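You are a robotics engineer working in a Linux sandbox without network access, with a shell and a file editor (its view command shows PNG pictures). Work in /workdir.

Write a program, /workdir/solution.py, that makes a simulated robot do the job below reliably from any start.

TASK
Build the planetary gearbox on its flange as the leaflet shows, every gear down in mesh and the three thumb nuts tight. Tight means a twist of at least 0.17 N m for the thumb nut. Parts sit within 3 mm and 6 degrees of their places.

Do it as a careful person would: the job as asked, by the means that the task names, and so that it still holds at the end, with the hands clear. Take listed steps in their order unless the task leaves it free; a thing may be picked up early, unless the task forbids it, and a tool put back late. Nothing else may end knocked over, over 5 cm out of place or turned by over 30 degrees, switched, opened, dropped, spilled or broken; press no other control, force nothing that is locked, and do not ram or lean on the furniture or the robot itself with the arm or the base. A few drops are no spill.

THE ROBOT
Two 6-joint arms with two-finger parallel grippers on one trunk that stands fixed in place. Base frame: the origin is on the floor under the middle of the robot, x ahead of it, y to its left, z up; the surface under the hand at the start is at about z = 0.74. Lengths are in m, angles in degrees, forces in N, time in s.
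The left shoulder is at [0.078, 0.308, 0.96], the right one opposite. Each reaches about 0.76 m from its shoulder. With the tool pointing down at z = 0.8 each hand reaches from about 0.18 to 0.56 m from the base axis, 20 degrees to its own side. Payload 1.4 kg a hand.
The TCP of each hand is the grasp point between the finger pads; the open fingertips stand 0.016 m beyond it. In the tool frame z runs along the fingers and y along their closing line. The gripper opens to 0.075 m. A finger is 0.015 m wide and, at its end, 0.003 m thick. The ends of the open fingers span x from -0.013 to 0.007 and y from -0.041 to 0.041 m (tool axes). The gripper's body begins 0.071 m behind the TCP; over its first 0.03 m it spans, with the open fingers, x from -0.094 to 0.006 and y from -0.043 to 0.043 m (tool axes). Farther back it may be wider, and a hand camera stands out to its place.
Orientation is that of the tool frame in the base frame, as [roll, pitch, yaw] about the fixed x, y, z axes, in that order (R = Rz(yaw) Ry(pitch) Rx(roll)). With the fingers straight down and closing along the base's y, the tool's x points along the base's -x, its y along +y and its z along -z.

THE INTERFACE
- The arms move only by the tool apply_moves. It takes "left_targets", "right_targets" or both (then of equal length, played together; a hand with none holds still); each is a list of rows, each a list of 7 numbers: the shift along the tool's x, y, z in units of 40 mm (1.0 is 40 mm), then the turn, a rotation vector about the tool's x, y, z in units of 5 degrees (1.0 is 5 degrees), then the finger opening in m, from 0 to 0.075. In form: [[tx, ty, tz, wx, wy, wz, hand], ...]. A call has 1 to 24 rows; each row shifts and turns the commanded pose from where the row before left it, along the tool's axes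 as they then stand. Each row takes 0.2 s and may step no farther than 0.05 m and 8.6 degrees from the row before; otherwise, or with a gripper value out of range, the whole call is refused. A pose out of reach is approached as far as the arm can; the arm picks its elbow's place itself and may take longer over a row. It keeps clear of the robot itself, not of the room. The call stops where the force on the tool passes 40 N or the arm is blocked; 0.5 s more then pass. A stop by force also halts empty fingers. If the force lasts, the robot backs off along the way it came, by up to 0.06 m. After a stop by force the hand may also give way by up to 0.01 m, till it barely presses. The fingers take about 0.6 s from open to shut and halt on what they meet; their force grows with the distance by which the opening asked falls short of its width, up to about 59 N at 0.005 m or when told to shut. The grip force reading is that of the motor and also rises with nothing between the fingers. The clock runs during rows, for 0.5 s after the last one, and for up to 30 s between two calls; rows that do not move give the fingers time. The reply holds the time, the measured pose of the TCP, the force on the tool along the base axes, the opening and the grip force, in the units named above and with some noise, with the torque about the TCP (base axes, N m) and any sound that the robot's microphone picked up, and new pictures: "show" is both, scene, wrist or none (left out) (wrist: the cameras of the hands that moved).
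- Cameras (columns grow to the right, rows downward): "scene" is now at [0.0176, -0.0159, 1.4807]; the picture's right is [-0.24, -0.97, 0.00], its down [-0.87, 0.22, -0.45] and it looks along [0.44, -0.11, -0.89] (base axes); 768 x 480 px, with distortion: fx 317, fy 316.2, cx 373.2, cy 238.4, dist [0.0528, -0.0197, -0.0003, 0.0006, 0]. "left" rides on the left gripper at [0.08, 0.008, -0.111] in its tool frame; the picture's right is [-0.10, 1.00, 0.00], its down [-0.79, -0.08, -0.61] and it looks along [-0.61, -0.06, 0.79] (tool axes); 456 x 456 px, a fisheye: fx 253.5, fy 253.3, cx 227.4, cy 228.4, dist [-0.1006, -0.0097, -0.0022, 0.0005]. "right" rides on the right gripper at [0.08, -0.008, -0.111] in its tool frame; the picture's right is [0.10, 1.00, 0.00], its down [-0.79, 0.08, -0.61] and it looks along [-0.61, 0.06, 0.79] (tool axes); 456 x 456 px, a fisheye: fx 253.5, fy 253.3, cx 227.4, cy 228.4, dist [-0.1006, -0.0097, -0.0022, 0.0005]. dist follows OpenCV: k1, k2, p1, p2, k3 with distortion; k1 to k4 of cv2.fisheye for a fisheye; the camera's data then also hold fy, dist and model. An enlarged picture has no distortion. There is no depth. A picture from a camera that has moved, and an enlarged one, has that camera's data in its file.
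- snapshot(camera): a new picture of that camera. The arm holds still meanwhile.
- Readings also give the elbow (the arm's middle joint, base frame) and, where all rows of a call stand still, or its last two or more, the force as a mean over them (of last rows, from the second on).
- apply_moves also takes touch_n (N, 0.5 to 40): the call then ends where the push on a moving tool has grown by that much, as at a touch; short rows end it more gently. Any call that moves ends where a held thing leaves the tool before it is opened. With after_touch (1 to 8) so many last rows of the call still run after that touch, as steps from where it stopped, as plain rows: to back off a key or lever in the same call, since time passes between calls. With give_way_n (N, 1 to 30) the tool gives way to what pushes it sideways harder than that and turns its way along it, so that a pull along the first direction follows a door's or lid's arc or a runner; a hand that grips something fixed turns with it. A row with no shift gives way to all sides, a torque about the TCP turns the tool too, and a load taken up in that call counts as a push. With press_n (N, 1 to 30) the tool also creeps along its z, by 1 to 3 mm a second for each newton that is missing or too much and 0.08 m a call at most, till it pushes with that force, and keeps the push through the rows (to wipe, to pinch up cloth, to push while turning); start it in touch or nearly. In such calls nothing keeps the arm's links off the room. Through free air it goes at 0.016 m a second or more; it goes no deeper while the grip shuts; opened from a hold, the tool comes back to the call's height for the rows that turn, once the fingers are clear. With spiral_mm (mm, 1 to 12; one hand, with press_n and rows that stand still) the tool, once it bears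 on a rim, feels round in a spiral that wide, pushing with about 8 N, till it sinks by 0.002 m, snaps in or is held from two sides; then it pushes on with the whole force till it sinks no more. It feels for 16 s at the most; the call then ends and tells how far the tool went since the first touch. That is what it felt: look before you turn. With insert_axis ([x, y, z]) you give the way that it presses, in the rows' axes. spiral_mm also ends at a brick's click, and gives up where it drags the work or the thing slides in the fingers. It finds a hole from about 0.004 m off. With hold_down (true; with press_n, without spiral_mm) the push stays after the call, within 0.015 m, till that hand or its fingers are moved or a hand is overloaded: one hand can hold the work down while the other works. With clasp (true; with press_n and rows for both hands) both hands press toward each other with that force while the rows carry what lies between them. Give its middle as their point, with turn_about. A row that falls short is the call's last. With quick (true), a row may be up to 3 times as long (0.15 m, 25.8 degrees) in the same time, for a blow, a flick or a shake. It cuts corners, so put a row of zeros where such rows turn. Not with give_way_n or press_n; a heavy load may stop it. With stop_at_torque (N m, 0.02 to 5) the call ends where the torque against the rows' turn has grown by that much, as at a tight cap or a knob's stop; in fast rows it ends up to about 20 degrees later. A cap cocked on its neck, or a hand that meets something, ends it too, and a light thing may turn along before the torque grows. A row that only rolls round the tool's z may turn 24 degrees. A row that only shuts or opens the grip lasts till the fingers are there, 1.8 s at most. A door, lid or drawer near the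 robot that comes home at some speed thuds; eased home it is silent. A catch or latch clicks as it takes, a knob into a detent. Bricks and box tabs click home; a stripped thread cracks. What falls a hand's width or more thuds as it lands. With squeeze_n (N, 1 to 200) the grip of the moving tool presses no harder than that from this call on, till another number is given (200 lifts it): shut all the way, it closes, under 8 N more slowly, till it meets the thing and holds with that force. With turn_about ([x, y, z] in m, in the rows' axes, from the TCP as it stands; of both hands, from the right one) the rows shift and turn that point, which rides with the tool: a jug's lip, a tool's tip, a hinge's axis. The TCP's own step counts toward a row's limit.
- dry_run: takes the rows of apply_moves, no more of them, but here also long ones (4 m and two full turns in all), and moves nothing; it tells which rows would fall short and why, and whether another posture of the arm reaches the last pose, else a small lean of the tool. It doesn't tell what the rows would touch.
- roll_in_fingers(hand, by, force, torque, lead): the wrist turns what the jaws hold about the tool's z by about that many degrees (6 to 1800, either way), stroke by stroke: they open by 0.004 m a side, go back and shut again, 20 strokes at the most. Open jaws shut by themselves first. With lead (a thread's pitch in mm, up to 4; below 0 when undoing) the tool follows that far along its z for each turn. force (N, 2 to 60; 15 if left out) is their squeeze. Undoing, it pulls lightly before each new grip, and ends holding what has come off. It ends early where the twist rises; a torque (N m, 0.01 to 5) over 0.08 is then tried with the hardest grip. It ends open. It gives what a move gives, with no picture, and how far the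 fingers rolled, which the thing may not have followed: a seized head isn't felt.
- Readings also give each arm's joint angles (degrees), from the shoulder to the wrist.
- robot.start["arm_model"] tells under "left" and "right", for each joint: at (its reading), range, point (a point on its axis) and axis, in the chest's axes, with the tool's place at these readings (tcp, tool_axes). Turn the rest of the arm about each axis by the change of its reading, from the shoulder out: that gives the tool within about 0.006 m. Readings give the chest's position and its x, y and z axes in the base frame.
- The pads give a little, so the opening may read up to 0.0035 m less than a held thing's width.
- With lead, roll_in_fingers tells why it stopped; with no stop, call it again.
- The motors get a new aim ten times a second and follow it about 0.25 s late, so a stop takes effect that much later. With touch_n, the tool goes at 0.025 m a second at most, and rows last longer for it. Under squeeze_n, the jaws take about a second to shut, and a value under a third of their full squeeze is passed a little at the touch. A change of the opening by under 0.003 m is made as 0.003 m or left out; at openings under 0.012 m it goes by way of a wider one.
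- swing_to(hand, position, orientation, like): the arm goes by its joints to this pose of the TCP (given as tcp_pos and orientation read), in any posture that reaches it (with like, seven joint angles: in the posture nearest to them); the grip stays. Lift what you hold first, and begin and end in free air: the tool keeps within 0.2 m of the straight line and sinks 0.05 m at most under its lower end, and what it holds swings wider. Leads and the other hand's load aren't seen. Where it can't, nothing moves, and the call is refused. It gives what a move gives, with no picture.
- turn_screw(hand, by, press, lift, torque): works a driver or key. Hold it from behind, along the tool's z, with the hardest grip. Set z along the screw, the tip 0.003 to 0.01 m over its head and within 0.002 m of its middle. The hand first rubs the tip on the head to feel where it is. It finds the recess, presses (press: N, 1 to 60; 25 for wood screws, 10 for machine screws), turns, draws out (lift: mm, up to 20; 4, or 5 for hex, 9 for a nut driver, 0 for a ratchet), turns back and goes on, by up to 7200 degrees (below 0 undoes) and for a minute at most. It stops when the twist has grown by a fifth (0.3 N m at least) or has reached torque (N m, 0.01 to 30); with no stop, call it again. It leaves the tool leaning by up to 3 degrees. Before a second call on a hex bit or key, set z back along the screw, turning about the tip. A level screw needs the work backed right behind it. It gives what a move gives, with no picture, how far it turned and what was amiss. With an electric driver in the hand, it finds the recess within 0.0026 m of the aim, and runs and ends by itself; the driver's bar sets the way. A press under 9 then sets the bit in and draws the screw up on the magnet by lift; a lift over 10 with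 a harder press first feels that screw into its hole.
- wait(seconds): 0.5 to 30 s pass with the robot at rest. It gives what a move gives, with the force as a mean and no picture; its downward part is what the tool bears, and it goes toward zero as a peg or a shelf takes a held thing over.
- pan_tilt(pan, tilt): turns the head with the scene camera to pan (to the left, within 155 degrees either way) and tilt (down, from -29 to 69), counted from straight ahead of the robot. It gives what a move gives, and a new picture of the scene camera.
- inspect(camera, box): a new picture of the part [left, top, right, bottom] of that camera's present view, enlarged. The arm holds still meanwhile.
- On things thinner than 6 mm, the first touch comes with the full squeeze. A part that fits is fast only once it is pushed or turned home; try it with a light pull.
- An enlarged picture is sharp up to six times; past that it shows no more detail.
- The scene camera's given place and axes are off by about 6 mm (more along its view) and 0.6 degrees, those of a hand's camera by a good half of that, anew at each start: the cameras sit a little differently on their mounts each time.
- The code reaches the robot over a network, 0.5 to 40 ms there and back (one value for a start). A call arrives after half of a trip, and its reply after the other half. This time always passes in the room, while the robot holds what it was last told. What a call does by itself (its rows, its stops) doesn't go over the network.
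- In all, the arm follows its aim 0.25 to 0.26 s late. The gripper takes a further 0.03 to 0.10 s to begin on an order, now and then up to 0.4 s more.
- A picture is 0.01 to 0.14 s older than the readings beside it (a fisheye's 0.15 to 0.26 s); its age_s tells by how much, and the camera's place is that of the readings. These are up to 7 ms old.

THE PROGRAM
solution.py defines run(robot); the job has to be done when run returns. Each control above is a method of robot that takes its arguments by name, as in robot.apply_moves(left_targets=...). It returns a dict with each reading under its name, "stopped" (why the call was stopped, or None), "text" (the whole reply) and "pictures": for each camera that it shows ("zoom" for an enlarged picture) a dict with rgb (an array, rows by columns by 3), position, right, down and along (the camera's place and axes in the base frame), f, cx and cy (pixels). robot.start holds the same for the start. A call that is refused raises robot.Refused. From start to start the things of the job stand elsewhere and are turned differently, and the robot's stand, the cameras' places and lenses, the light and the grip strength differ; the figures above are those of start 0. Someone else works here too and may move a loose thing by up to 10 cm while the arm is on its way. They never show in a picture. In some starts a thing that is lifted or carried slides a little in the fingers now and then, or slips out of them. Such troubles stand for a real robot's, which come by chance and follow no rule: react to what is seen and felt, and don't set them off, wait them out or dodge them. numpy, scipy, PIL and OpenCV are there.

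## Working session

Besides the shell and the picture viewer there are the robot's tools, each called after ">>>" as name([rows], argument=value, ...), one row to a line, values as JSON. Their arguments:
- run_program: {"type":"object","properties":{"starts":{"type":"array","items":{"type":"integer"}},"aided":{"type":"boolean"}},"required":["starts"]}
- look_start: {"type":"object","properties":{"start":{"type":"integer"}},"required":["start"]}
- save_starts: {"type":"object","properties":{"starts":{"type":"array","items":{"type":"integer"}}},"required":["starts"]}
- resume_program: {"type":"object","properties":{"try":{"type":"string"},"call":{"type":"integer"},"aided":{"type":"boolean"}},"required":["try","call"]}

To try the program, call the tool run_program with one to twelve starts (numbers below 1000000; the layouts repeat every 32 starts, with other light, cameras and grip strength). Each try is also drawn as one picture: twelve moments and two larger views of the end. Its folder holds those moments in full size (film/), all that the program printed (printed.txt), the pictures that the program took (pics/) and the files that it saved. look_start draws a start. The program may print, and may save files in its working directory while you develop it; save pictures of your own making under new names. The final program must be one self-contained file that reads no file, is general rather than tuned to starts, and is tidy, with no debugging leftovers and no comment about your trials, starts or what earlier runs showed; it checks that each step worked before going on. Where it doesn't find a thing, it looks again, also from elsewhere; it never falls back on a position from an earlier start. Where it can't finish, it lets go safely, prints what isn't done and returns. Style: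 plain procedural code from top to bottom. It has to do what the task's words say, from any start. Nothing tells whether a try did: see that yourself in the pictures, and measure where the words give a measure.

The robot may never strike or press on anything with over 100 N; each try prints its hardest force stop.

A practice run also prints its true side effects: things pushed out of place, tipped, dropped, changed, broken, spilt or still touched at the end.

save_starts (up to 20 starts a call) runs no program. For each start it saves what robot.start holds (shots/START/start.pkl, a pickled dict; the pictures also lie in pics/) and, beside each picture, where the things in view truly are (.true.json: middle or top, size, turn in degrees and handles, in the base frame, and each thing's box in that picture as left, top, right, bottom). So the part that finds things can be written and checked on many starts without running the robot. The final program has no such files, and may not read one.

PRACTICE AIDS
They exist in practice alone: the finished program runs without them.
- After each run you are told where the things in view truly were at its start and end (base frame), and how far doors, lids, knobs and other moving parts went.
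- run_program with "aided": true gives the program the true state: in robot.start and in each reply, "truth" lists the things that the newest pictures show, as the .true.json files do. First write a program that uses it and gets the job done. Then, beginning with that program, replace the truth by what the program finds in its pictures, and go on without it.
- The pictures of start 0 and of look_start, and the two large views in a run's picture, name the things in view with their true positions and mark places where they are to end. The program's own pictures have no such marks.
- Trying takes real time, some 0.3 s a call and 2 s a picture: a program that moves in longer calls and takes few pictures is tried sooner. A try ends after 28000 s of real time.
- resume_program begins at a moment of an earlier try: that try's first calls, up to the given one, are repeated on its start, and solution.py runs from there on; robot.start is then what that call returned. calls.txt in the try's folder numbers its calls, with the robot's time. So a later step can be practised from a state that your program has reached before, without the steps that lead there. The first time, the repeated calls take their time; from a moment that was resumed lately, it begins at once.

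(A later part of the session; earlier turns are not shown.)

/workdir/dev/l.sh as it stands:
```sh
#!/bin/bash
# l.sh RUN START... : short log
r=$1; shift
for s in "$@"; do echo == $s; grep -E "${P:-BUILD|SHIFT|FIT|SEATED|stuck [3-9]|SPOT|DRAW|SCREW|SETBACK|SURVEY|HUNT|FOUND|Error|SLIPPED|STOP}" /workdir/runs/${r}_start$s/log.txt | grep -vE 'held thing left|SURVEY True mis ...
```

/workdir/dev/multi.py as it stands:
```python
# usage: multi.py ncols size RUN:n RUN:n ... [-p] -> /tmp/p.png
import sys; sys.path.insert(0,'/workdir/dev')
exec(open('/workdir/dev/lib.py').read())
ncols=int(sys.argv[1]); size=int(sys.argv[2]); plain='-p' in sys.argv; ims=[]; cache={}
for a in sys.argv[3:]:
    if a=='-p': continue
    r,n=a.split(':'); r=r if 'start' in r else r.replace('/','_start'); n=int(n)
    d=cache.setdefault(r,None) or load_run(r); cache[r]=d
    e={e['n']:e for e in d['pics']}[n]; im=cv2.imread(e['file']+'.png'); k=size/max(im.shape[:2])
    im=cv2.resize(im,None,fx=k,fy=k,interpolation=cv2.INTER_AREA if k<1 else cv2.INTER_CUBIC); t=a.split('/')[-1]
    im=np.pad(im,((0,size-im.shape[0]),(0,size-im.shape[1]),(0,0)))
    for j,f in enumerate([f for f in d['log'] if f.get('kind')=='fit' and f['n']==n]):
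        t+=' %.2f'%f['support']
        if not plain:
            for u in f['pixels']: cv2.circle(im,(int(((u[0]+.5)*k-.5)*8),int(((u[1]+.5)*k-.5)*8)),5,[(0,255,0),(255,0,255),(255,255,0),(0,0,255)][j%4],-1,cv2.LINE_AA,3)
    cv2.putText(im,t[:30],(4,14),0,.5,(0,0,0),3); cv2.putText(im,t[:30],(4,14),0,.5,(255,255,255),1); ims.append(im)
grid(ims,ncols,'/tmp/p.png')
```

>>> run_program(starts=[22,54,86,118,55,56,57,60,61,62,63,76], aided=true)

```text
start 22: the program ran to its end; ended at 2275 s after 1441 calls; force stops 0; side effects: none; picture: runs/036_start22/film.png
truly, at the start (base frame, m): gearbox flange middle [0.429, -0.022, 0.791], turned -102.0 degrees; bronze bush middle [0.382, 0.169, 0.749], turned 27.0 degrees; blue output carrier middle [0.414, 0.359, 0.763], turned 87.0 degrees; orange sun carrier middle [0.305, -0.28, 0.76], turned 151.0 degrees; ring gear middle [0.55, 0.215, 0.753], turned -87.0 degrees; planet gear middle [0.282, 0.279, 0.749], turned -146.0 degrees; planet gear middle [0.429, 0.088, 0.749], turned -171.0 degrees; planet gear middle [0.506, 0.113, 0.749], turned 75.0 degrees; ring gear middle [0.427, -0.237, 0.753], turned 109.0 degrees; planet gear middle [0.61, -0.371, 0.749], turned -17.0 degrees; planet gear middle [0.221, -0.23, 0.749], turned 47.0 degrees; planet gear middle [0.506, -0.361, 0.749], turned 117.0 degrees; red sun gear middle [0.252, -0.156, 0.764], turned -128.0 degrees; gearbox cover middle [0.276, -0.01, 0.753], turned -75.0 degrees; thumb nut middle [0.483, -0.468, 0.746], turned 158.0 degrees; thumb nut middle [0.312, -0.134, 0.746], turned -71.0 degrees
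truly, at the end (base frame, m): gearbox flange middle [0.332, -0.063, 0.791], turned -161.0 degrees; bronze bush middle [0.332, -0.063, 0.759], turned -33.0 degrees; blue output carrier middle [0.332, -0.064, 0.769], turned 1.0 degrees; orange sun carrier middle [0.332, -0.064, 0.798], turned -173.0 degrees; ring gear middle [0.334, -0.07, 0.799], turned -161.0 degrees; planet gear middle [0.311, -0.076, 0.785], turned -125.0 degrees; planet gear middle [0.353, -0.076, 0.785], turned 150.0 degrees; planet gear middle [0.335, -0.088, 0.811], turned 73.0 degrees; ring gear middle [0.334, -0.07, 0.773], turned -161.0 degrees; planet gear middle [0.31, -0.055, 0.811], turned -18.0 degrees; planet gear middle [0.351, -0.05, 0.811], turned 42.0 degrees; planet gear middle [0.331, -0.039, 0.785], turned 176.0 degrees; red sun gear middle [0.332, -0.064, 0.826], turned -119.0 degrees; gearbox cover middle [0.334, -0.07, 0.825], turned -161.0 degrees; thumb nut middle [0.348, -0.11, 0.833], turned -174.0 degrees; thumb nut middle [0.364, -0.026, 0.833], turned -116.0 degrees
The gearbox is built and its nuts are tight.

start 54: the program ran to its end; ended at 2139 s after 1355 calls; force stops 0; side effects: none; picture: runs/036_start54/film.png
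truly, at the start (base frame, m): gearbox flange middle [0.429, -0.022, 0.791], turned -102.0 degrees; bronze bush middle [0.382, 0.169, 0.749], turned 27.0 degrees; blue output carrier middle [0.414, 0.359, 0.763], turned 87.0 degrees; orange sun carrier middle [0.305, -0.28, 0.76], turned 151.0 degrees; ring gear middle [0.55, 0.215, 0.753], turned -87.0 degrees; planet gear middle [0.282, 0.279, 0.749], turned -146.0 degrees; planet gear middle [0.429, 0.088, 0.749], turned -171.0 degrees; planet gear middle [0.506, 0.113, 0.749], turned 75.0 degrees; ring gear middle [0.427, -0.237, 0.753], turned 109.0 degrees; planet gear middle [0.61, -0.371, 0.749], turned -17.0 degrees; planet gear middle [0.221, -0.23, 0.749], turned 47.0 degrees; planet gear middle [0.506, -0.361, 0.749], turned 117.0 degrees; red sun gear middle [0.252, -0.156, 0.764], turned -128.0 degrees; gearbox cover middle [0.276, -0.01, 0.753], turned -75.0 degrees; thumb nut middle [0.483, -0.468, 0.746], turned 158.0 degrees; thumb nut middle [0.312, -0.134, 0.746], turned -71.0 degrees
truly, at the end (base frame, m): gearbox flange middle [0.338, -0.047, 0.791], turned -111.0 degrees; bronze bush middle [0.337, -0.047, 0.759], turned 46.0 degrees; blue output carrier middle [0.337, -0.047, 0.769], turned 59.0 degrees; orange sun carrier middle [0.337, -0.047, 0.798], turned -122.0 degrees; ring gear middle [0.344, -0.05, 0.799], turned -112.0 degrees; planet gear middle [0.316, -0.035, 0.785], turned 177.0 degrees; planet gear middle [0.358, -0.036, 0.785], turned 177.0 degrees; planet gear middle [0.338, -0.023, 0.811], turned 59.0 degrees; ring gear middle [0.332, -0.051, 0.773], turned 129.0 degrees; planet gear middle [0.316, -0.058, 0.811], turned 30.0 degrees; planet gear middle [0.357,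 -0.06, 0.811], turned 30.0 degrees; planet gear middle [0.336, -0.072, 0.785], turned 152.0 degrees; red sun gear middle [0.337, -0.047, 0.826], turned -94.0 degrees; gearbox cover middle [0.343, -0.049, 0.825], turned -111.0 degrees; thumb nut middle [0.299, -0.077, 0.833], turned -168.0 degrees; thumb nut middle [0.383, -0.065, 0.833], turned -3.0 degrees
Setback: the arm was stopped on its way
The gearbox is built and its nuts are tight.

start 86: the program ran to its end; ended at 2397 s after 1516 calls; force stops 0; side effects: none; picture: runs/036_start86/film.png
truly, at the start (base frame, m): gearbox flange middle [0.429, -0.022, 0.791], turned -102.0 degrees; bronze bush middle [0.382, 0.169, 0.749], turned 27.0 degrees; blue output carrier middle [0.414, 0.359, 0.763], turned 87.0 degrees; orange sun carrier middle [0.305, -0.28, 0.76], turned 151.0 degrees; ring gear middle [0.55, 0.215, 0.753], turned -87.0 degrees; planet gear middle [0.282, 0.279, 0.749], turned -146.0 degrees; planet gear middle [0.429, 0.088, 0.749], turned -171.0 degrees; planet gear middle [0.506, 0.113, 0.749], turned 75.0 degrees; ring gear middle [0.427, -0.237, 0.753], turned 109.0 degrees; planet gear middle [0.61, -0.371, 0.749], turned -17.0 degrees; planet gear middle [0.221, -0.23, 0.749], turned 47.0 degrees; planet gear middle [0.506, -0.361, 0.749], turned 117.0 degrees; red sun gear middle [0.252, -0.156, 0.764], turned -128.0 degrees; gearbox cover middle [0.276, -0.01, 0.753], turned -75.0 degrees; thumb nut middle [0.484, -0.468, 0.746], turned 158.0 degrees; thumb nut middle [0.312, -0.133, 0.746], turned -71.0 degrees
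truly, at the end (base frame, m): gearbox flange middle [0.352, -0.062, 0.791], turned -156.0 degrees; bronze bush middle [0.352, -0.062, 0.759], turned -15.0 degrees; blue output carrier middle [0.352, -0.062, 0.769], turned 14.0 degrees; orange sun carrier middle [0.352, -0.061, 0.798], turned -165.0 degrees; ring gear middle [0.355, -0.067, 0.799], turned -156.0 degrees; planet gear middle [0.335, -0.079, 0.785], turned -168.0 degrees; planet gear middle [0.375, -0.068, 0.785], turned 130.0 degrees; planet gear middle [0.358, -0.085, 0.811], turned 40.0 degrees; ring gear middle [0.354, -0.068, 0.773], turned -156.0 degrees; planet gear middle [0.329, -0.055, 0.811], turned 42.0 degrees; planet gear middle [0.369, -0.044, 0.811], turned 72.0 degrees; planet gear middle [0.346, -0.038, 0.785], turned 167.0 degrees; red sun gear middle [0.352, -0.062, 0.826], turned -130.0 degrees; gearbox cover middle [0.355, -0.068, 0.825], turned -156.0 degrees; thumb nut middle [0.381, -0.022, 0.833], turned -174.0 degrees; thumb nut middle [0.303, -0.056, 0.833], turned -19.0 degrees
Setback: the bush is not where it was
The gearbox is built and its nuts are tight.

start 118: the program ran to its end; ended at 2454 s after 1533 calls; force stops 0; side effects: none; picture: runs/036_start118/film.png
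truly, at the start (base frame, m): gearbox flange middle [0.429, -0.022, 0.791], turned -102.0 degrees; bronze bush middle [0.382, 0.169, 0.749], turned 27.0 degrees; blue output carrier middle [0.414, 0.359, 0.763], turned 87.0 degrees; orange sun carrier middle [0.305, -0.28, 0.76], turned 151.0 degrees; ring gear middle [0.55, 0.215, 0.753], turned -87.0 degrees; planet gear middle [0.282, 0.279, 0.749], turned -146.0 degrees; planet gear middle [0.429, 0.088, 0.749], turned -171.0 degrees; planet gear middle [0.506, 0.113, 0.749], turned 75.0 degrees; ring gear middle [0.427, -0.237, 0.753], turned 109.0 degrees; planet gear middle [0.61, -0.371, 0.749], turned -17.0 degrees; planet gear middle [0.221, -0.23, 0.749], turned 47.0 degrees; planet gear middle [0.506, -0.361, 0.749], turned 117.0 degrees; red sun gear middle [0.252, -0.156, 0.764], turned -128.0 degrees; gearbox cover middle [0.276, -0.01, 0.753], turned -75.0 degrees; thumb nut middle [0.484, -0.468, 0.746], turned 158.0 degrees; thumb nut middle [0.312, -0.133, 0.746], turned -71.0 degrees
truly, at the end (base frame, m): gearbox flange middle [0.334, -0.083, 0.791], turned -175.0 degrees; bronze bush middle [0.334, -0.083, 0.759], turned -57.0 degrees; blue output carrier middle [0.334, -0.083, 0.769], turned -11.0 degrees; orange sun carrier middle [0.334, -0.083, 0.798], turned -179.0 degrees; ring gear middle [0.334, -0.089, 0.799], turned -176.0 degrees; planet gear middle [0.312, -0.072, 0.811], turned -169.0 degrees; planet gear middle [0.352, -0.099, 0.785], turned 128.0 degrees; planet gear middle [0.311, -0.091, 0.785], turned 33.0 degrees; ring gear middle [0.334, -0.089, 0.773], turned -176.0 degrees; planet gear middle [0.334, -0.107, 0.811], turned 74.0 degrees; planet gear middle [0.354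, -0.071, 0.811], turned 11.0 degrees; planet gear middle [0.339, -0.059, 0.785], turned 154.0 degrees; red sun gear middle [0.334, -0.083, 0.826], turned -132.0 degrees; gearbox cover middle [0.339, -0.079, 0.825], turned -56.0 degrees; thumb nut middle [0.338, -0.132, 0.833], turned -179.0 degrees; thumb nut middle [0.29, -0.062, 0.833], turned -85.0 degrees
Setback: the nut can't be got at
Setback: the nut is not where it was
Setback: the nut is not where it was
Setback: the nut is not where it was
Setback: the nut is not where it was
Setback: the nut is not where it was
The gearbox is built and its nuts are tight.

start 55: the program ran to its end; ended at 2127 s after 1331 calls; force stops 0; side effects: none; picture: runs/036_start55/film.png
truly, at the start (base frame, m): gearbox flange middle [0.453, 0.022, 0.791], turned -74.0 degrees; bronze bush middle [0.5, 0.42, 0.749], turned -58.0 degrees; blue output carrier middle [0.276, 0.433, 0.763], turned -4.0 degrees; orange sun carrier middle [0.301, -0.089, 0.76], turned -179.0 degrees; ring gear middle [0.454, 0.205, 0.753], turned 177.0 degrees; planet gear middle [0.359, 0.147, 0.749], turned 59.0 degrees; planet gear middle [0.493, 0.358, 0.749], turned -144.0 degrees; planet gear middle [0.472, 0.303, 0.749], turned 110.0 degrees; ring gear middle [0.411, -0.129, 0.753], turned -102.0 degrees; planet gear middle [0.414, -0.219, 0.749], turned -92.0 degrees; planet gear middle [0.257, -0.393, 0.749], turned 46.0 degrees; planet gear middle [0.509, -0.195, 0.749], turned 62.0 degrees; red sun gear middle [0.251, 0.16, 0.764], turned -136.0 degrees; gearbox cover middle [0.293, 0.034, 0.753], turned -15.0 degrees; thumb nut middle [0.306, -0.302, 0.746], turned 131.0 degrees; thumb nut middle [0.441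, -0.328, 0.746], turned 169.0 degrees
truly, at the end (base frame, m): gearbox flange middle [0.344, 0.083, 0.791], turned -17.0 degrees; bronze bush middle [0.343, 0.083, 0.759], turned -52.0 degrees; blue output carrier middle [0.343, 0.083, 0.769], turned -94.0 degrees; orange sun carrier middle [0.344, 0.084, 0.798], turned -175.0 degrees; ring gear middle [0.337, 0.082, 0.773], turned 103.0 degrees; planet gear middle [0.364, 0.098, 0.811], turned 91.0 degrees; planet gear middle [0.33, 0.063, 0.785], turned 167.0 degrees; planet gear middle [0.367, 0.082, 0.785], turned 43.0 degrees; ring gear middle [0.348, 0.079, 0.799], turned -137.0 degrees; planet gear middle [0.333, 0.105, 0.785], turned -40.0 degrees; planet gear middle [0.322, 0.094, 0.811], turned 149.0 degrees; planet gear middle [0.346, 0.06, 0.811], turned 90.0 degrees; red sun gear middle [0.344, 0.083, 0.826], turned -139.0 degrees; gearbox cover middle [0.346, 0.089, 0.825], turned -17.0 degrees; thumb nut middle [0.296, 0.072, 0.833], turned 150.0 degrees; thumb nut middle [0.377, 0.048, 0.833], turned -174.0 degrees
The gearbox is built and its nuts are tight.

start 56: the program ran to its end; ended at 2100 s after 1315 calls; force stops 0; side effects: none; picture: runs/036_start56/film.png
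truly, at the start (base frame, m): gearbox flange middle [0.424, -0.046, 0.791], turned 140.0 degrees; bronze bush middle [0.401, 0.274, 0.749], turned -119.0 degrees; blue output carrier middle [0.253, 0.065, 0.763], turned 153.0 degrees; orange sun carrier middle [0.37, -0.472, 0.76], turned -161.0 degrees; ring gear middle [0.282, 0.301, 0.753], turned 21.0 degrees; planet gear middle [0.458, 0.204, 0.749], turned 40.0 degrees; planet gear middle [0.584, 0.255, 0.749], turned -119.0 degrees; planet gear middle [0.533, 0.172, 0.749], turned 17.0 degrees; ring gear middle [0.437, -0.218, 0.753], turned 94.0 degrees; planet gear middle [0.46, -0.343, 0.749], turned -134.0 degrees; planet gear middle [0.27, -0.213, 0.749], turned -13.0 degrees; planet gear middle [0.253, -0.436, 0.749], turned -124.0 degrees; red sun gear middle [0.356, 0.08, 0.764], turned -63.0 degrees; gearbox cover middle [0.265, -0.081, 0.753], turned 0.0 degrees; thumb nut middle [0.536, -0.408, 0.746], turned 2.0 degrees; thumb nut middle [0.335, -0.217, 0.746], turned 107.0 degrees
truly, at the end (base frame, m): gearbox flange middle [0.358, -0.079, 0.791], turned 115.0 degrees; bronze bush middle [0.358, -0.079, 0.759], turned 91.0 degrees; blue output carrier middle [0.358, -0.079, 0.769], turned 179.0 degrees; orange sun carrier middle [0.358, -0.078, 0.798], turned -50.0 degrees; ring gear middle [0.352, -0.081, 0.799], turned 115.0 degrees; planet gear middle [0.376, -0.062, 0.811], turned 27.0 degrees; planet gear middle [0.335, -0.07, 0.811], turned -151.0 degrees; planet gear middle [0.362, -0.101, 0.811], turned -32.0 degrees; ring gear middle [0.352, -0.081, 0.773], turned 115.0 degrees; planet gear middle [0.358, -0.103, 0.785], turned -102.0 degrees; planet gear middle [0.379, -0.067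, 0.785], turned -12.0 degrees; planet gear middle [0.337, -0.066, 0.785], turned -12.0 degrees; red sun gear middle [0.357, -0.078, 0.826], turned -68.0 degrees; gearbox cover middle [0.358, -0.072, 0.825], turned -5.0 degrees; thumb nut middle [0.362, -0.03, 0.833], turned 23.0 degrees; thumb nut middle [0.313, -0.099, 0.833], turned 104.0 degrees
Setback: the arm was stopped on its way
The gearbox is built and its nuts are tight.

start 57: the program ran to its end; ended at 1626 s after 1081 calls; force stops 0; side effects: none; picture: runs/036_start57/film.png
truly, at the start (base frame, m): gearbox flange middle [0.568, 0.072, 0.791], turned 78.0 degrees; bronze bush middle [0.658, 0.361, 0.749], turned 74.0 degrees; blue output carrier middle [0.474, 0.44, 0.763], turned 105.0 degrees; orange sun carrier middle [0.467, -0.138, 0.76], turned -101.0 degrees; ring gear middle [0.643, 0.251, 0.753], turned -110.0 degrees; planet gear middle [0.528, 0.202, 0.749], turned -45.0 degrees; planet gear middle [0.462, 0.112, 0.749], turned 96.0 degrees; planet gear middle [0.384, 0.089, 0.749], turned 165.0 degrees; ring gear middle [0.592, -0.123, 0.753], turned -77.0 degrees; planet gear middle [0.471, -0.386, 0.749], turned 159.0 degrees; planet gear middle [0.68, -0.263, 0.749], turned -22.0 degrees; planet gear middle [0.752, -0.273, 0.749], turned -172.0 degrees; red sun gear middle [0.382, 0.199, 0.764], turned -160.0 degrees; gearbox cover middle [0.415, -0.015, 0.753], turned -102.0 degrees; thumb nut middle [0.383, -0.151, 0.746], turned -53.0 degrees; thumb nut middle [0.551, -0.225, 0.746], turned -19.0 degrees
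truly, at the end (base frame, m): gearbox flange middle [0.417, -0.183, 0.791], turned 60.0 degrees; bronze bush middle [0.417, -0.183, 0.759], turned 4.0 degrees; blue output carrier middle [0.416, -0.183, 0.769], turned 101.0 degrees; orange sun carrier middle [0.416, -0.183, 0.798], turned -76.0 degrees; ring gear middle [0.423, -0.18, 0.799], turned -60.0 degrees; planet gear middle [0.399, -0.166, 0.811], turned -121.0 degrees; planet gear middle [0.432, -0.201, 0.785], turned 99.0 degrees; planet gear middle [0.392, -0.188, 0.785], turned 101.0 degrees; ring gear middle [0.422, -0.181, 0.773], turned -60.0 degrees; planet gear middle [0.424, -0.16, 0.785], turned -174.0 degrees; planet gear middle [0.439, -0.178, 0.811], turned -3.0 degrees; planet gear middle [0.752, -0.273, 0.749], turned -172.0 degrees; red sun gear middle [0.382, 0.199, 0.764], turned -160.0 degrees; gearbox cover middle [0.435, -0.487, 0.753], turned -162.0 degrees; thumb nut middle [0.377, -0.025, 0.746], turned -24.0 degrees; thumb nut middle [0.551, -0.225, 0.746], turned -19.0 degrees
Setback: the planet can't be got at
Setback: the planet can't be got at
Setback: the planet can't be got at
Setback: the planet can't be got at
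Setback: the planet can't be got at
Setback: the planet can't be got at
Setback: the planet can't be got at
Setback: the planet can't be got at
Setback: the planet can't be got at
Setback: the planet can't be got at
Setback: the planet can't be got at
Not done: build in the planet, build in the red, build in the cover, build in the nut, build in the nut, build in the nut, tighten a nut, tighten a nut, tighten a nut.

start 60: the program ran to its end; ended at 2043 s after 1278 calls; force stops 0; side effects: none; picture: runs/036_start60/film.png
truly, at the start (base frame, m): gearbox flange middle [0.407, 0.009, 0.791], turned 67.0 degrees; bronze bush middle [0.407, 0.387, 0.749], turned 80.0 degrees; blue output carrier middle [0.297, 0.354, 0.763], turned 177.0 degrees; orange sun carrier middle [0.26, -0.162, 0.76], turned 120.0 degrees; ring gear middle [0.473, 0.253, 0.753], turned 163.0 degrees; planet gear middle [0.394, 0.124, 0.749], turned 157.0 degrees; planet gear middle [0.482, 0.349, 0.749], turned 20.0 degrees; planet gear middle [0.341, 0.171, 0.749], turned -134.0 degrees; ring gear middle [0.392, -0.413, 0.753], turned -91.0 degrees; planet gear middle [0.441, -0.13, 0.749], turned 88.0 degrees; planet gear middle [0.427, -0.311, 0.749], turned 147.0 degrees; planet gear middle [0.569, -0.309, 0.749], turned 154.0 degrees; red sun gear middle [0.314, -0.274, 0.764], turned -104.0 degrees; gearbox cover middle [0.255, 0.04, 0.753], turned 5.0 degrees; thumb nut middle [0.296, -0.087, 0.746], turned -119.0 degrees; thumb nut middle [0.562, 0.05, 0.746], turned 160.0 degrees
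truly, at the end (base frame, m): gearbox flange middle [0.34, 0.058, 0.791], turned 82.0 degrees; bronze bush middle [0.34, 0.058, 0.759], turned 12.0 degrees; blue output carrier middle [0.34, 0.058, 0.769], turned 100.0 degrees; orange sun carrier middle [0.34, 0.058, 0.798], turned 120.0 degrees; ring gear middle [0.333, 0.059, 0.773], turned 82.0 degrees; planet gear middle [0.316, 0.053, 0.785], turned 76.0 degrees; planet gear middle [0.348, 0.08, 0.785], turned -39.0 degrees; planet gear middle [0.355, 0.039, 0.785], turned 165.0 degrees; ring gear middle [0.344, 0.063, 0.799], turned -38.0 degrees; planet gear middle [0.361, 0.046, 0.811], turned 95.0 degrees; planet gear middle [0.319, 0.046, 0.811], turned -146.0 degrees; planet gear middle [0.34, 0.082, 0.811], turned -115.0 degrees; red sun gear middle [0.34, 0.058, 0.826], turned -65.0 degrees; gearbox cover middle [0.344, 0.063, 0.825], turned -38.0 degrees; thumb nut middle [0.358, 0.013, 0.833], turned -137.0 degrees; thumb nut middle [0.37, 0.097, 0.833], turned 114.0 degrees
Setback: the planet is not where it was
The gearbox is built and its nuts are tight.

start 61: the program ran to its end; ended at 2075 s after 1302 calls; force stops 0; side effects: none; picture: runs/036_start61/film.png
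truly, at the start (base frame, m): gearbox flange middle [0.474, 0.1, 0.791], turned -89.0 degrees; bronze bush middle [0.397, 0.436, 0.749], turned -139.0 degrees; blue output carrier middle [0.64, 0.303, 0.763], turned 85.0 degrees; orange sun carrier middle [0.373, -0.166, 0.76], turned 40.0 degrees; ring gear middle [0.505, 0.252, 0.753], turned -7.0 degrees; planet gear middle [0.308, 0.25, 0.749], turned 174.0 degrees; planet gear middle [0.319, 0.393, 0.749], turned -100.0 degrees; planet gear middle [0.534, 0.371, 0.749], turned 23.0 degrees; ring gear middle [0.536, -0.114, 0.753], turned -118.0 degrees; planet gear middle [0.302, -0.165, 0.749], turned 95.0 degrees; planet gear middle [0.486, -0.251, 0.749], turned -18.0 degrees; red sun gear middle [0.433, -0.002, 0.764], turned -12.0 degrees; gearbox cover middle [0.3, 0.034, 0.753], turned 149.0 degrees; thumb nut middle [0.289, -0.102, 0.746], turned 72.0 degrees; thumb nut middle [0.568, -0.239, 0.746], turned 36.0 degrees; thumb nut middle [0.341, -0.258, 0.746], turned -36.0 degrees
truly, at the end (base frame, m): gearbox flange middle [0.345, 0.069, 0.791], turned -100.0 degrees; bronze bush middle [0.345, 0.068, 0.759], turned -159.0 degrees; orange sun carrier middle [0.344, 0.068, 0.798], turned 122.0 degrees; ring gear middle [0.343, 0.074, 0.773], turned 20.0 degrees; planet gear middle [0.344, 0.044, 0.785], turned 153.0 degrees; planet gear middle [0.365, 0.081, 0.785], turned 179.0 degrees; planet gear middle [0.365, 0.057, 0.811], turned -2.0 degrees; ring gear middle [0.351, 0.067, 0.799], turned -99.0 degrees; planet gear middle [0.343, 0.092, 0.811], turned -89.0 degrees; planet gear middle [0.323, 0.08, 0.785], turned 120.0 degrees; planet gear middle [0.324, 0.055, 0.811], turned 26.0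 degrees; red sun gear middle [0.345, 0.069, 0.826], turned 4.0 degrees; gearbox cover middle [0.341, 0.063, 0.825], turned 140.0 degrees; thumb nut middle [0.328, 0.115, 0.833], turned 66.0 degrees; thumb nut middle [0.393, 0.06, 0.833], turned 43.0 degrees; thumb nut middle [0.314, 0.031, 0.833], turned -32.0 degrees
Setback: the red is not where it was
The gearbox is built and its nuts are tight.

start 62: the program ran to its end; ended at 2090 s after 1285 calls; force stops 0; side effects: none; picture: runs/036_start62/film.png
truly, at the start (base frame, m): gearbox flange middle [0.463, -0.018, 0.791], turned -84.0 degrees; bronze bush middle [0.343, -0.119, 0.749], turned 108.0 degrees; blue output carrier middle [0.27, 0.198, 0.763], turned 13.0 degrees; orange sun carrier middle [0.495, -0.169, 0.76], turned 112.0 degrees; ring gear middle [0.46, 0.198, 0.753], turned -102.0 degrees; planet gear middle [0.337, 0.334, 0.749], turned 39.0 degrees; planet gear middle [0.432, 0.354, 0.749], turned 102.0 degrees; planet gear middle [0.536, 0.101, 0.749], turned -131.0 degrees; ring gear middle [0.511, -0.453, 0.753], turned 105.0 degrees; planet gear middle [0.277, -0.335, 0.749], turned -124.0 degrees; planet gear middle [0.593, -0.258, 0.749], turned -18.0 degrees; planet gear middle [0.443, -0.352, 0.749], turned -54.0 degrees; red sun gear middle [0.576, -0.06, 0.764], turned -141.0 degrees; gearbox cover middle [0.282, 0.064, 0.753], turned -56.0 degrees; thumb nut middle [0.368, -0.208, 0.746], turned 65.0 degrees; thumb nut middle [0.394, -0.263, 0.746], turned -21.0 degrees
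truly, at the end (base frame, m): gearbox flange middle [0.356, -0.06, 0.791], turned -88.0 degrees; bronze bush middle [0.355, -0.06, 0.759], turned 69.0 degrees; blue output carrier middle [0.355, -0.06, 0.769], turned 38.0 degrees; orange sun carrier middle [0.355, -0.061, 0.798], turned 90.0 degrees; ring gear middle [0.362, -0.06, 0.799], turned -88.0 degrees; planet gear middle [0.367, -0.04, 0.811], turned 5.0 degrees; planet gear middle [0.331, -0.061, 0.811], turned 63.0 degrees; planet gear middle [0.367, -0.082, 0.811], turned -174.0 degrees; ring gear middle [0.352, -0.066, 0.773], turned 152.0 degrees; planet gear middle [0.346, -0.083, 0.785], turned -41.0 degrees; planet gear middle [0.34, -0.042, 0.785], turned 105.0 degrees; planet gear middle [0.379, -0.057, 0.785], turned -44.0 degrees; red sun gear middle [0.356, -0.061, 0.826], turned -124.0 degrees; gearbox cover middle [0.362, -0.06, 0.825], turned -88.0 degrees; thumb nut middle [0.33, -0.019, 0.833], turned 62.0 degrees; thumb nut middle [0.333, -0.103, 0.833], turned -24.0 degrees
Setback: the cover is not where it was
The gearbox is built and its nuts are tight.

start 63: the program ran to its end; ended at 2219 s after 1385 calls; force stops 0; side effects: none; picture: runs/036_start63/film.png
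truly, at the start (base frame, m): gearbox flange middle [0.489, 0.144, 0.791], turned 13.0 degrees; bronze bush middle [0.407, -0.001, 0.749], turned -9.0 degrees; blue output carrier middle [0.289, 0.216, 0.763], turned 68.0 degrees; orange sun carrier middle [0.4, -0.144, 0.76], turned -21.0 degrees; ring gear middle [0.386, 0.454, 0.753], turned 105.0 degrees; planet gear middle [0.59, 0.371, 0.749], turned -63.0 degrees; planet gear middle [0.602, 0.292, 0.749], turned 107.0 degrees; planet gear middle [0.437, 0.359, 0.749], turned 161.0 degrees; ring gear middle [0.534, -0.428, 0.753], turned -96.0 degrees; planet gear middle [0.548, -0.079, 0.749], turned -74.0 degrees; planet gear middle [0.49, -0.154, 0.749], turned 142.0 degrees; planet gear middle [0.484, -0.311, 0.749], turned 4.0 degrees; red sun gear middle [0.569, -0.026, 0.764], turned -139.0 degrees; gearbox cover middle [0.347, 0.093, 0.753], turned 6.0 degrees; thumb nut middle [0.271, -0.204, 0.746], turned 102.0 degrees; thumb nut middle [0.425, -0.447, 0.746], turned 98.0 degrees
truly, at the end (base frame, m): gearbox flange middle [0.328, 0.091, 0.791], turned 10.0 degrees; bronze bush middle [0.328, 0.091, 0.759], turned 72.0 degrees; blue output carrier middle [0.329, 0.091, 0.769], turned 59.0 degrees; orange sun carrier middle [0.328, 0.091, 0.798], turned 56.0 degrees; ring gear middle [0.323, 0.087, 0.773], turned 130.0 degrees; planet gear middle [0.309, 0.104, 0.811], turned -142.0 degrees; planet gear middle [0.328, 0.067, 0.785], turned 93.0 degrees; planet gear middle [0.35, 0.103, 0.785], turned 91.0 degrees; ring gear middle [0.327, 0.097, 0.799], turned 10.0 degrees; planet gear middle [0.308, 0.103, 0.785], turned -28.0 degrees; planet gear middle [0.326, 0.067, 0.811], turned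 157.0 degrees; planet gear middle [0.35, 0.101, 0.811], turned 40.0 degrees; red sun gear middle [0.328, 0.09, 0.826], turned -136.0 degrees; gearbox cover middle [0.327, 0.097, 0.825], turned 10.0 degrees; thumb nut middle [0.291, 0.059, 0.833], turned 97.0 degrees; thumb nut middle [0.32, 0.139, 0.833], turned 142.0 degrees
Setback: the arm was stopped on its way
Setback: the planet is not where it was
The gearbox is built and its nuts are tight.

start 76: the program ran to its end; ended at 2150 s after 1363 calls; force stops 0; side effects: none; picture: runs/036_start76/film.png
truly, at the start (base frame, m): gearbox flange middle [0.472, -0.008, 0.791], turned -92.0 degrees; bronze bush middle [0.557, 0.278, 0.749], turned 166.0 degrees; blue output carrier middle [0.342, 0.149, 0.763], turned 113.0 degrees; orange sun carrier middle [0.403, -0.198, 0.76], turned 41.0 degrees; ring gear middle [0.526, 0.163, 0.753], turned 18.0 degrees; planet gear middle [0.595, 0.066, 0.749], turned -19.0 degrees; planet gear middle [0.302, 0.294, 0.749], turned 78.0 degrees; planet gear middle [0.287, 0.222, 0.749], turned -180.0 degrees; ring gear middle [0.558, -0.161, 0.753], turned 81.0 degrees; planet gear middle [0.319, -0.29, 0.749], turned -6.0 degrees; planet gear middle [0.445, -0.465, 0.749], turned -107.0 degrees; planet gear middle [0.357, -0.068, 0.749], turned 106.0 degrees; red sun gear middle [0.408, 0.225, 0.764], turned -133.0 degrees; gearbox cover middle [0.329, 0.034, 0.753], turned 71.0 degrees; thumb nut middle [0.268, -0.12, 0.746], turned -71.0 degrees; thumb nut middle [0.513, -0.297, 0.746], turned -83.0 degrees
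truly, at the end (base frame, m): gearbox flange middle [0.313, 0.082, 0.791], turned 2.0 degrees; blue output carrier middle [0.313, 0.081, 0.769], turned 132.0 degrees; orange sun carrier middle [0.314, 0.081, 0.798], turned 105.0 degrees; ring gear middle [0.313, 0.088, 0.773], turned 2.0 degrees; planet gear middle [0.331, 0.064, 0.811], turned -26.0 degrees; planet gear middle [0.295, 0.065, 0.785], turned 68.0 degrees; planet gear middle [0.336, 0.074, 0.785], turned 161.0 degrees; ring gear middle [0.307, 0.078, 0.799], turned 122.0 degrees; planet gear middle [0.32, 0.105, 0.811], turned 67.0 degrees; planet gear middle [0.29, 0.075, 0.811], turned -22.0 degrees; planet gear middle [0.308, 0.105, 0.785], turned 73.0 degrees; red sun gear middle [0.313, 0.081, 0.826], turned -156.0 degrees; gearbox cover middle [0.307, 0.078, 0.825], turned 122.0 degrees; thumb nut middle [0.271, 0.056, 0.833], turned -113.0 degrees; thumb nut middle [0.356, 0.059, 0.833], turned -76.0 degrees; thumb nut middle [0.311, 0.131, 0.833], turned 52.0 degrees
The gearbox is built and its nuts are tight.
```

```bash
cd /workdir; P='SHIFT|SETBACK|STOP|HUNT|FOUND|SURVEY' dev/l.sh 036 57 118 54 56 63 | cut -c1-170 | head -120
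```

```text
== 57
 124 p24 SHIFT cover right [418 -15] to [ 442 -488] lean 10 tilt 0.00 to 0.00
 163 p29 SHIFT ring right [ 595 -126 ] to [ 526 -306] lean 28 tilt 0.00 to 0.00
 207 p34 SHIFT orange right [ 476 -139] to [ 414 -348] lean 10 tilt 0.00 to 0.00
 249 p39 SHIFT nut right [ 392 -152] to [386 -26] lean 0.00 tilt 0.00 to 0.00
 429 p56 SHIFT bush left [666 361] to [428 -68] lean 36 tilt 0.00 to 0.00
 535 p69 SHIFT blue left [481 439] to [456 -54] lean 20 tilt 0.00 to 0.00
 813 p108 SHIFT planet left [469 110 ] to [428 -68] lean 20 tilt 0.00 to 0.00
 981 p131 SHIFT ring left [645 251] to [484 -40] lean 36 tilt 0.00 to 0.00
1108 p146 SHIFT planet right [ 690 -265] to [ 470 -362] lean 42 tilt 0.00 to 0.00
1201 p159 SHIFT planet left [535 201 ] to [428 -68] lean 20 tilt 0.00 to 0.00
1303 p171 SETBACK the planet cant be got at [build_next, shift_thing, lose]
1317 p172 HUNT planet [ 765 -274 ] top 20 sup 0.69 [ 761 -277 738 ] tilt 0.57
1317 p173 FOUND planet table [ 761 -276 739] tilt 0.58
1332 p180 SETBACK the planet cant be got at [build_next, shift_thing, lose]
1349 p181 HUNT planet [ 761 -276] top 20 sup 0.65 [ 744 -286 745] tilt 32
1363 p188 SETBACK the planet cant be got at [build_next, shift_thing, lose]
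1380 p189 HUNT planet [ 765 -274 ] top 20 sup 0.62 [ 761 -276 738] tilt 0.45
1380 p190 FOUND planet table [ 761 -276 739] tilt 0.49
1395 p197 SETBACK the planet cant be got at [build_next, shift_thing, lose]
1413 p198 HUNT planet [ 761 -276] top 20 sup 0.63 [ 762 -276 738] tilt 0.71
1413 p199 FOUND planet table [ 760 -276 738] tilt 0.48
1441 p207 SETBACK the planet cant be got at [build_next, shift_thing, lose]
1455 p208 HUNT planet [ 760 -277] top 20 sup 0.62 [ 734 -273 749] tilt 34
1469 p216 SETBACK the planet cant be got at [build_next, shift_thing, lose]
1486 p217 HUNT planet [ 765 -274] top 20 sup 0.63 [ 762 -277 739] tilt 0.76
1486 p218 FOUND planet table [ 761 -277 739] tilt 0.57
1501 p225 SETBACK the planet cant be got at [build_next, shift_thing, lose]
1518 p226 HUNT planet [ 761 -277] top 20 sup 0.61 [ 762 -276 738] tilt 0.83
1518 p227 FOUND planet table [ 761 -276 738] tilt 0.45
1532 p234 SETBACK the planet cant be got at [build_next, shift_thing, lose]
1548 p235 HUNT planet [ 761 -276] top 20 sup 0.65 [ 762 -278 739 ] tilt 2.40
1548 p236 FOUND planet table [ 761 -278 739] tilt 0.55
1561 p243 SETBACK the planet cant be got at [build_next, shift_thing, lose]
1579 p244 HUNT planet [ 761 -278] top 20 sup 0.63 [ 762 -277 738] tilt 0.87
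1579 p245 FOUND planet table [ 761 -277 738] tilt 0.38
1594 p252 SETBACK the planet cant be got at [build_next, shift_thing, lose]
1611 p253 HUNT planet [ 761 -277 ] top 20 sup 0.61 [ 761 -276 739] tilt 1.07
1611 p254 FOUND planet table [ 761 -276 739] tilt 0.51
1624 p261 SETBACK the planet cant be got at [build_next, shift_thing, lose]
== 118
 121 p24 SHIFT cover right [268 -7.02] to [ 330 -432] lean 0.00 tilt 0.00 to 0.00
 810 p122 SHIFT planet right [ 221 -226] to [ 344 -208] lean 10 tilt 0.00 to 0.00
 896 p135 SHIFT planet right [ 611 -364] to [ 484 -320] lean 28 tilt 0.00 to 0.00
1195 p183 SETBACK the nut cant be got at [build_next, shift_thing, lose]
1213 p185 HUNT nut [ 313 -128] top 110 sup 0.92 [ 303 -142 740] tilt 7.46
1213 p186 FOUND nut table [ 303 -142 740] tilt 6.60
1224 p193 SURVEY True missing {} lying [(nut, 6)]
1244 p195 SETBACK the nut is not where it was [build_next, take, close_on, find_loose, lose]
1274 p197 HUNT nut [ 299 -145] top 110 sup 0.87 [ 301 -140 739] tilt 10
1274 p198 FOUND nut table [ 303 -140 738] tilt 8.31
1288 p205 SURVEY True missing {} lying [(nut, 8)]
1304 p206 SETBACK the nut is not where it was [build_next, shift_thing, look_first, find_loose, lose]
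1326 p208 HUNT nut [ 302 -141] top 110 sup 0.86 [ 303 -143 739] tilt 9.18
1326 p209 FOUND nut table [ 303 -142 738] tilt 9.12
1337 p216 SURVEY True missing {} lying [(nut, 9)]
1352 p217 SETBACK the nut is not where it was [build_next, look_first, find_loose, lose]
1376 p219 HUNT nut [ 302 -142] top 110 sup 0.86 [ 301 -140 740] tilt 9.94
1376 p220 FOUND nut table [ 302 -141 738] tilt 8.41
1389 p227 SURVEY True missing {} lying [(nut, 8)]
1406 p228 SETBACK the nut is not where it was [build_next, shift_thing, look_first, find_loose, lose]
1427 p230 HUNT nut [ 302 -141] top 110 sup 0.87 [ 303 -142 739] tilt 9.35
1427 p231 FOUND nut table [ 303 -142 737] tilt 9.16
1440 p238 SURVEY True missing {} lying [(nut, 9)]
1453 p239 SETBACK the nut is not where it was [build_next, look_first, find_loose, lose]
1476 p241 HUNT nut [ 302 -142 ] top 110 sup 0.86 [ 301 -141 740] tilt 10
1476 p242 FOUND nut table [ 301 -140 739] tilt 9.66
1488 p249 SURVEY True missing {} lying [(nut, 9)]
1501 p250 SHIFT nut right [ 300 -143] to [ 372 -250] lean 47 tilt 0.82 to 0.00
== 54
 123 p24 SHIFT cover right [273 -24 ] to [ 330 -432] lean 0.00 tilt 0.00 to 0.00
 783 p122 SHIFT planet right [ 224 -245] to [ 358 -264] lean 10 tilt 0.00 to 0.00
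 880 p137 SHIFT planet right [ 616 -385 ] to [ 484 -334] lean 28 tilt 0.00 to 0.00
1153 p182 SETBACK the arm was stopped on its way [build_next, fit_in, travel]
1162 p183 HUNT nut [ 437 -384] top 20 sup 0.43 [ 474 -430 751] tilt 95
1172 p184 HUNT nut [ 437 -384] top 20 sup 0.42 [ 479 -365 742] tilt 54
== 56
 126 p24 SHIFT cover right [261 -86] to [ 288 -572] lean 0.00 tilt 0.00 to 0.00
 266 p37 SETBACK the arm was stopped on its way [build_next, fit_in, travel]
 274 p38 HUNT bush [398 271] top 20 sup 0.92 [375 224 735] tilt 6.79
 274 p39 FOUND bush table [375 227 737] tilt 0.51
== 63
 124 p24 SHIFT cover right [357 74] to [ 330 -502] lean 10 tilt 0.00 to 0.00
 370 p57 SETBACK the arm was stopped on its way [build_next, fit_in, travel]
 379 p58 HUNT ring [415 448] top 20 sup 0.70 [431 394 739] tilt 5.63
 379 p59 FOUND ring table [433 392 739] tilt 0.78
 531 p84 SETBACK the planet is not where it was [build_next, look_first, find_loose, lose]
 539 p85 HUNT planet [606 352] top 20 sup 0.67 [666 334 741] tilt 1.03
 539 p86 FOUND planet table [667 334 739] tilt 0.39
 905 p144 SHIFT planet left [665 333] to [484 310] lean 36 tilt 0.00 to 0.00
1022 p161 SHIFT red left [577 -43] to [456 156] lean 42 tilt 0.00 to 0.00
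```

```bash
cd /workdir && grep -n -E "SPOT|DRAW|drawn|pull" runs/036_start118/log.txt | cut -c1-170 | head -40; awk '$1>1190 && $1<1310' runs/036_start118/log.txt | cut -c1-190 | head -50; python3 dev/multi.py 3 420 036/118:185 036/118:186 036/118:194 036/118:195 036/118:206 036/118:250
```

```text
57: 116.0 p23  SPOT [340. -40. 740.]
79: 154.7 p28  DRAW right [427.89 -16.72] to [340. -40.] lean 10.00
85: 172.6 p29     pull [-38.25 -11.12  -0.28  -0.63   0.9   -0.09] lead [ 0.19 -0.92  1.11  0.57  0.2   0.35]
86: 173.8 p29     pull [-37.99 -10.89  -0.21  -0.98   1.38   0.12] lead [ 0.61 -1.06  1.41  2.14  0.23  0.65]
87: 174.9 p29     pull [-36.55 -10.23  -0.38  -0.64   1.69   0.49] lead [ 0.81 -0.93  1.26  3.91 -0.3   0.45]
88: 176.0 p29     pull [-33.7   -9.93  -0.32  -0.49   1.34   0.45] lead [ 0.89 -0.91  1.31  5.22 -0.76  0.17]
89: 177.1 p29     pull [-26.68  -9.44  -0.48  -0.1    0.32   0.01] lead [ 0.75 -1.07  1.73  5.27 -0.89  0.04]
90: 178.3 p29     pull [-16.94  -4.75  -0.62   0.08  -0.11  -0.08] lead [ 0.83 -0.74  1.3   5.23 -0.87  0.19]
91: 179.4 p29     pull [-8.54 -0.95 -0.61  0.14 -0.29 -0.07] lead [ 1.04 -0.79  1.55  4.72 -0.76  0.46]
92: 180.5 p29     pull [-0.8   1.46 -0.42  0.12 -0.26  0.15] lead [ 1.32 -0.89  1.86  4.25 -0.67  0.57]
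93: 180.5 p30  drawn 0.75 [397.94 -35.91 739.78] tilt 0.43
94: 182.0 p30     pull [-30.38  -2.01  -0.66   0.29   0.03   0.5 ] lead [ 1.2  -0.83  1.94  3.92 -1.02 -0.  ]
95: 183.2 p30     pull [-24.13  -0.63  -0.52  -0.04   0.5    0.18] lead [ 1.43 -0.72  1.91  4.27 -1.29  0.1 ]
96: 184.3 p30     pull [-15.73  -0.14  -0.58  -0.02   0.66  -0.25] lead [ 1.32 -0.32  1.4   4.91 -1.67  0.31]
97: 185.4 p30     pull [-10.28  -0.61  -0.74  -0.05   0.46  -0.16] lead [ 1.49 -0.46  1.85  4.99 -1.87  0.68]
98: 186.5 p30     pull [-1.79  0.   -0.72 -0.1   0.54 -0.3 ] lead [ 1.41 -0.06  1.42  5.53 -2.11  0.94]
99: 186.5 p31  drawn 0.73 [368.2  -55.15 740.27] tilt 0.27
100: 188.1 p31     pull [-20.48  12.96  -1.01   0.29  -0.33   0.41] lead [ 1.7  -0.03  1.65  4.81 -2.12  0.83]
101: 189.2 p31     pull [-12.65  11.03  -1.03   0.67  -0.46   0.64] lead [ 1.96 -0.08  2.05  3.65 -2.35  0.48]
102: 190.3 p31     pull [-1.4   8.78 -0.98  0.96 -0.39 -0.56] lead [ 1.64  0.34  1.64  2.69 -2.71  0.78]
103: 191.4 p31     pull [ 2.28  6.99 -1.11  1.   -0.78  0.36] lead [ 2.13  0.71  1.35  1.35 -2.83  0.93]
104: 192.6 p31     pull [ 3.29  6.56 -1.18  1.33 -0.49  0.02] lead [ 2.21  1.12  1.01 -0.03 -3.39  1.08]
105: 193.7 p31     pull [ 3.8   6.71 -1.19  1.46 -0.51  0.15] lead [ 2.22  1.53  0.67 -1.53 -4.04  1.04]
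106: 194.8 p31     pull [ 4.26  6.81 -0.99  1.55 -0.57  0.13] lead [ 2.17  1.91  0.33 -3.1  -4.73  0.96]
107: 195.9 p31     pull [ 4.42  6.98 -0.98  1.61 -0.56  0.12] lead [ 2.09  2.29 -0.03 -4.71 -5.47  0.87]
108: 197.1 p31     pull [ 4.8   7.22 -1.04  1.72 -0.57  0.09] lead [ 1.96  2.7  -0.4  -6.4  -6.29  0.77]
109: 198.2 p31     pull [ 4.85  6.91 -1.08  1.68 -0.56  0.06] lead [ 1.8   3.1  -0.75 -8.08 -7.08  0.66]
110: 199.3 p31     pull [ 4.73  6.44 -1.07  1.57 -0.58 -0.18] lead [ 1.63  3.47 -1.07 -9.68 -7.75  0.78]
111: 200.4 p31     pull [ 4.11  6.01 -1.18  1.52 -1.15 -0.37] lead [  1.7    3.47  -0.76 -11.87  -7.91   1.25]
112: 201.6 p31     pull [ 3.97  5.9  -1.02  1.42 -1.18 -0.34] lead [  1.83   3.45  -0.47 -13.98  -7.98   1.73]
113: 201.6 p32  drawn 0.75 [334.05 -78.78 740.73] tilt 0.15
1195.3 p183 locate right flange sup 0.75 miss [ 0.2  -0.54  0.04 -0.02  0.    0.11] surprise 1.05 radius 4.00
1195.3 p183    left [ 0.16 -0.34 -0.26  0.04  0.04  0.04] T [334.15 -78.8 ] -84.73
1195.3 p183 SEATED nut sup 0.90 [-0.01 -0.02 -0.06  0.06  0.23  0.  ]
1195.3 p183 CHECKPOINT 848 built 15
1195.3 p183 SETBACK the nut can't be got at ['run', 'do_next_piece', 'build_next', 'shift_thing', 'lose']
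1210.8 p183    travel right (0, 0, 0, False) spare 3.03 [ 346.16 -106.32  900.  ]
1213.6 p184 locate right flange sup 0.74 miss [-0.22 -0.19  0.28  0.07  0.14  0.13] surprise 2.02 radius 4.00
1213.6 p184    left [-0.13 -0.11 -0.11  0.13  0.17  0.06] T [334.18 -78.76] -84.75
1213.6 p185 HUNT nut [ 313.04 -128.75] top 110.10 sup 0.92 [ 303.02 -142.77  740.19] tilt 7.46
1213.6 p186 find nut 0.87 [ 0.01 -0.09 -0.3  -1.44  0.58 -0.14] tilt 6.47
1213.6 p186 FOUND nut table [ 303.08 -142.72  740.06] tilt 6.60
1218.7 p186    travel right (0, 0, 0, False) spare 16.93 [ 161.43 -517.61  960.  ]
1224.2 p193 survey holder 0 [0.84]
1224.2 p193 SURVEY True missing {} lying [('nut', 6)]
1224.2 p193 CHECKPOINT 867 built 15
1228.1 p193    travel left (160, 200, 0, True) spare -5.15 [ 301.05 -142.76  805.05]
1239.7 p194 find nut 0.60 [-3.75 -3.22  0.95 -2.9   9.77 -0.12] tilt 3.67
1239.7 p194 BUILD 15 nut left [ 299.34 -145.95] lean 0.00 twist -2.83
1241.5 p194    travel left (0, 0, 0, False) spare 2.00 [ 300.86 -145.01  782.47]
1244.3 p195 find nut 0.50 [ -3.65   1.14   0.34 -11.56   1.21   0.63] tilt 13.96
1244.3 p195 SETBACK the nut is not where it was ['run', 'do_next_piece', 'build_next', 'take', 'close_on', 'find_loose', 'lose']
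1249.8 p195    travel left (160, 200, 0, True) spare -0.96 [161.43 517.41 960.  ]
1267.0 p195    travel right (0, 0, 0, False) spare 23.91 [ 315.91 -109.2   900.  ]
1274.0 p196 locate right flange sup 0.75 miss [ 0.24 -0.14  0.36  0.25  0.15  0.47] surprise 0.98 radius 11.56
1274.0 p196    left [-0.02  0.09  0.31  0.22  0.13 -0.  ] T [334.4  -78.22] -84.60
1274.0 p197 HUNT nut [ 299.7  -145.76] top 110.10 sup 0.87 [ 301.86 -140.24  739.45] tilt 10.42
1274.0 p198 find nut 0.86 [ 1.31 -0.21 -0.92 -3.04 -5.38 -0.92] tilt 8.43
1274.0 p198 FOUND nut table [ 303.2  -140.55  738.38] tilt 8.31
1281.1 p198    travel right (0, 0, 0, False) spare 21.46 [ 161.43 -517.61  960.  ]
1288.2 p205 survey holder 0 [0.84]
1288.2 p205 SURVEY True missing {} lying [('nut', 8)]
1288.2 p205 CHECKPOINT 902 built 15
1292.8 p205    travel left (160, 200, 0, True) spare -14.56 [ 303.44 -140.55  803.72]
1304.5 p206 find nut 0.34 [-2.79 -6.53  0.9   7.87  2.7   0.94] tilt 15.06
1304.5 p206 SETBACK the nut is not where it was ['run', 'do_next_piece', 'build_next', 'shift_thing', 'look_first', 'find_loose', 'lose']
1309.4 p206    travel left (160, 200, 0, True) spare -9.44 [161.43 517.41 960.  ]
```

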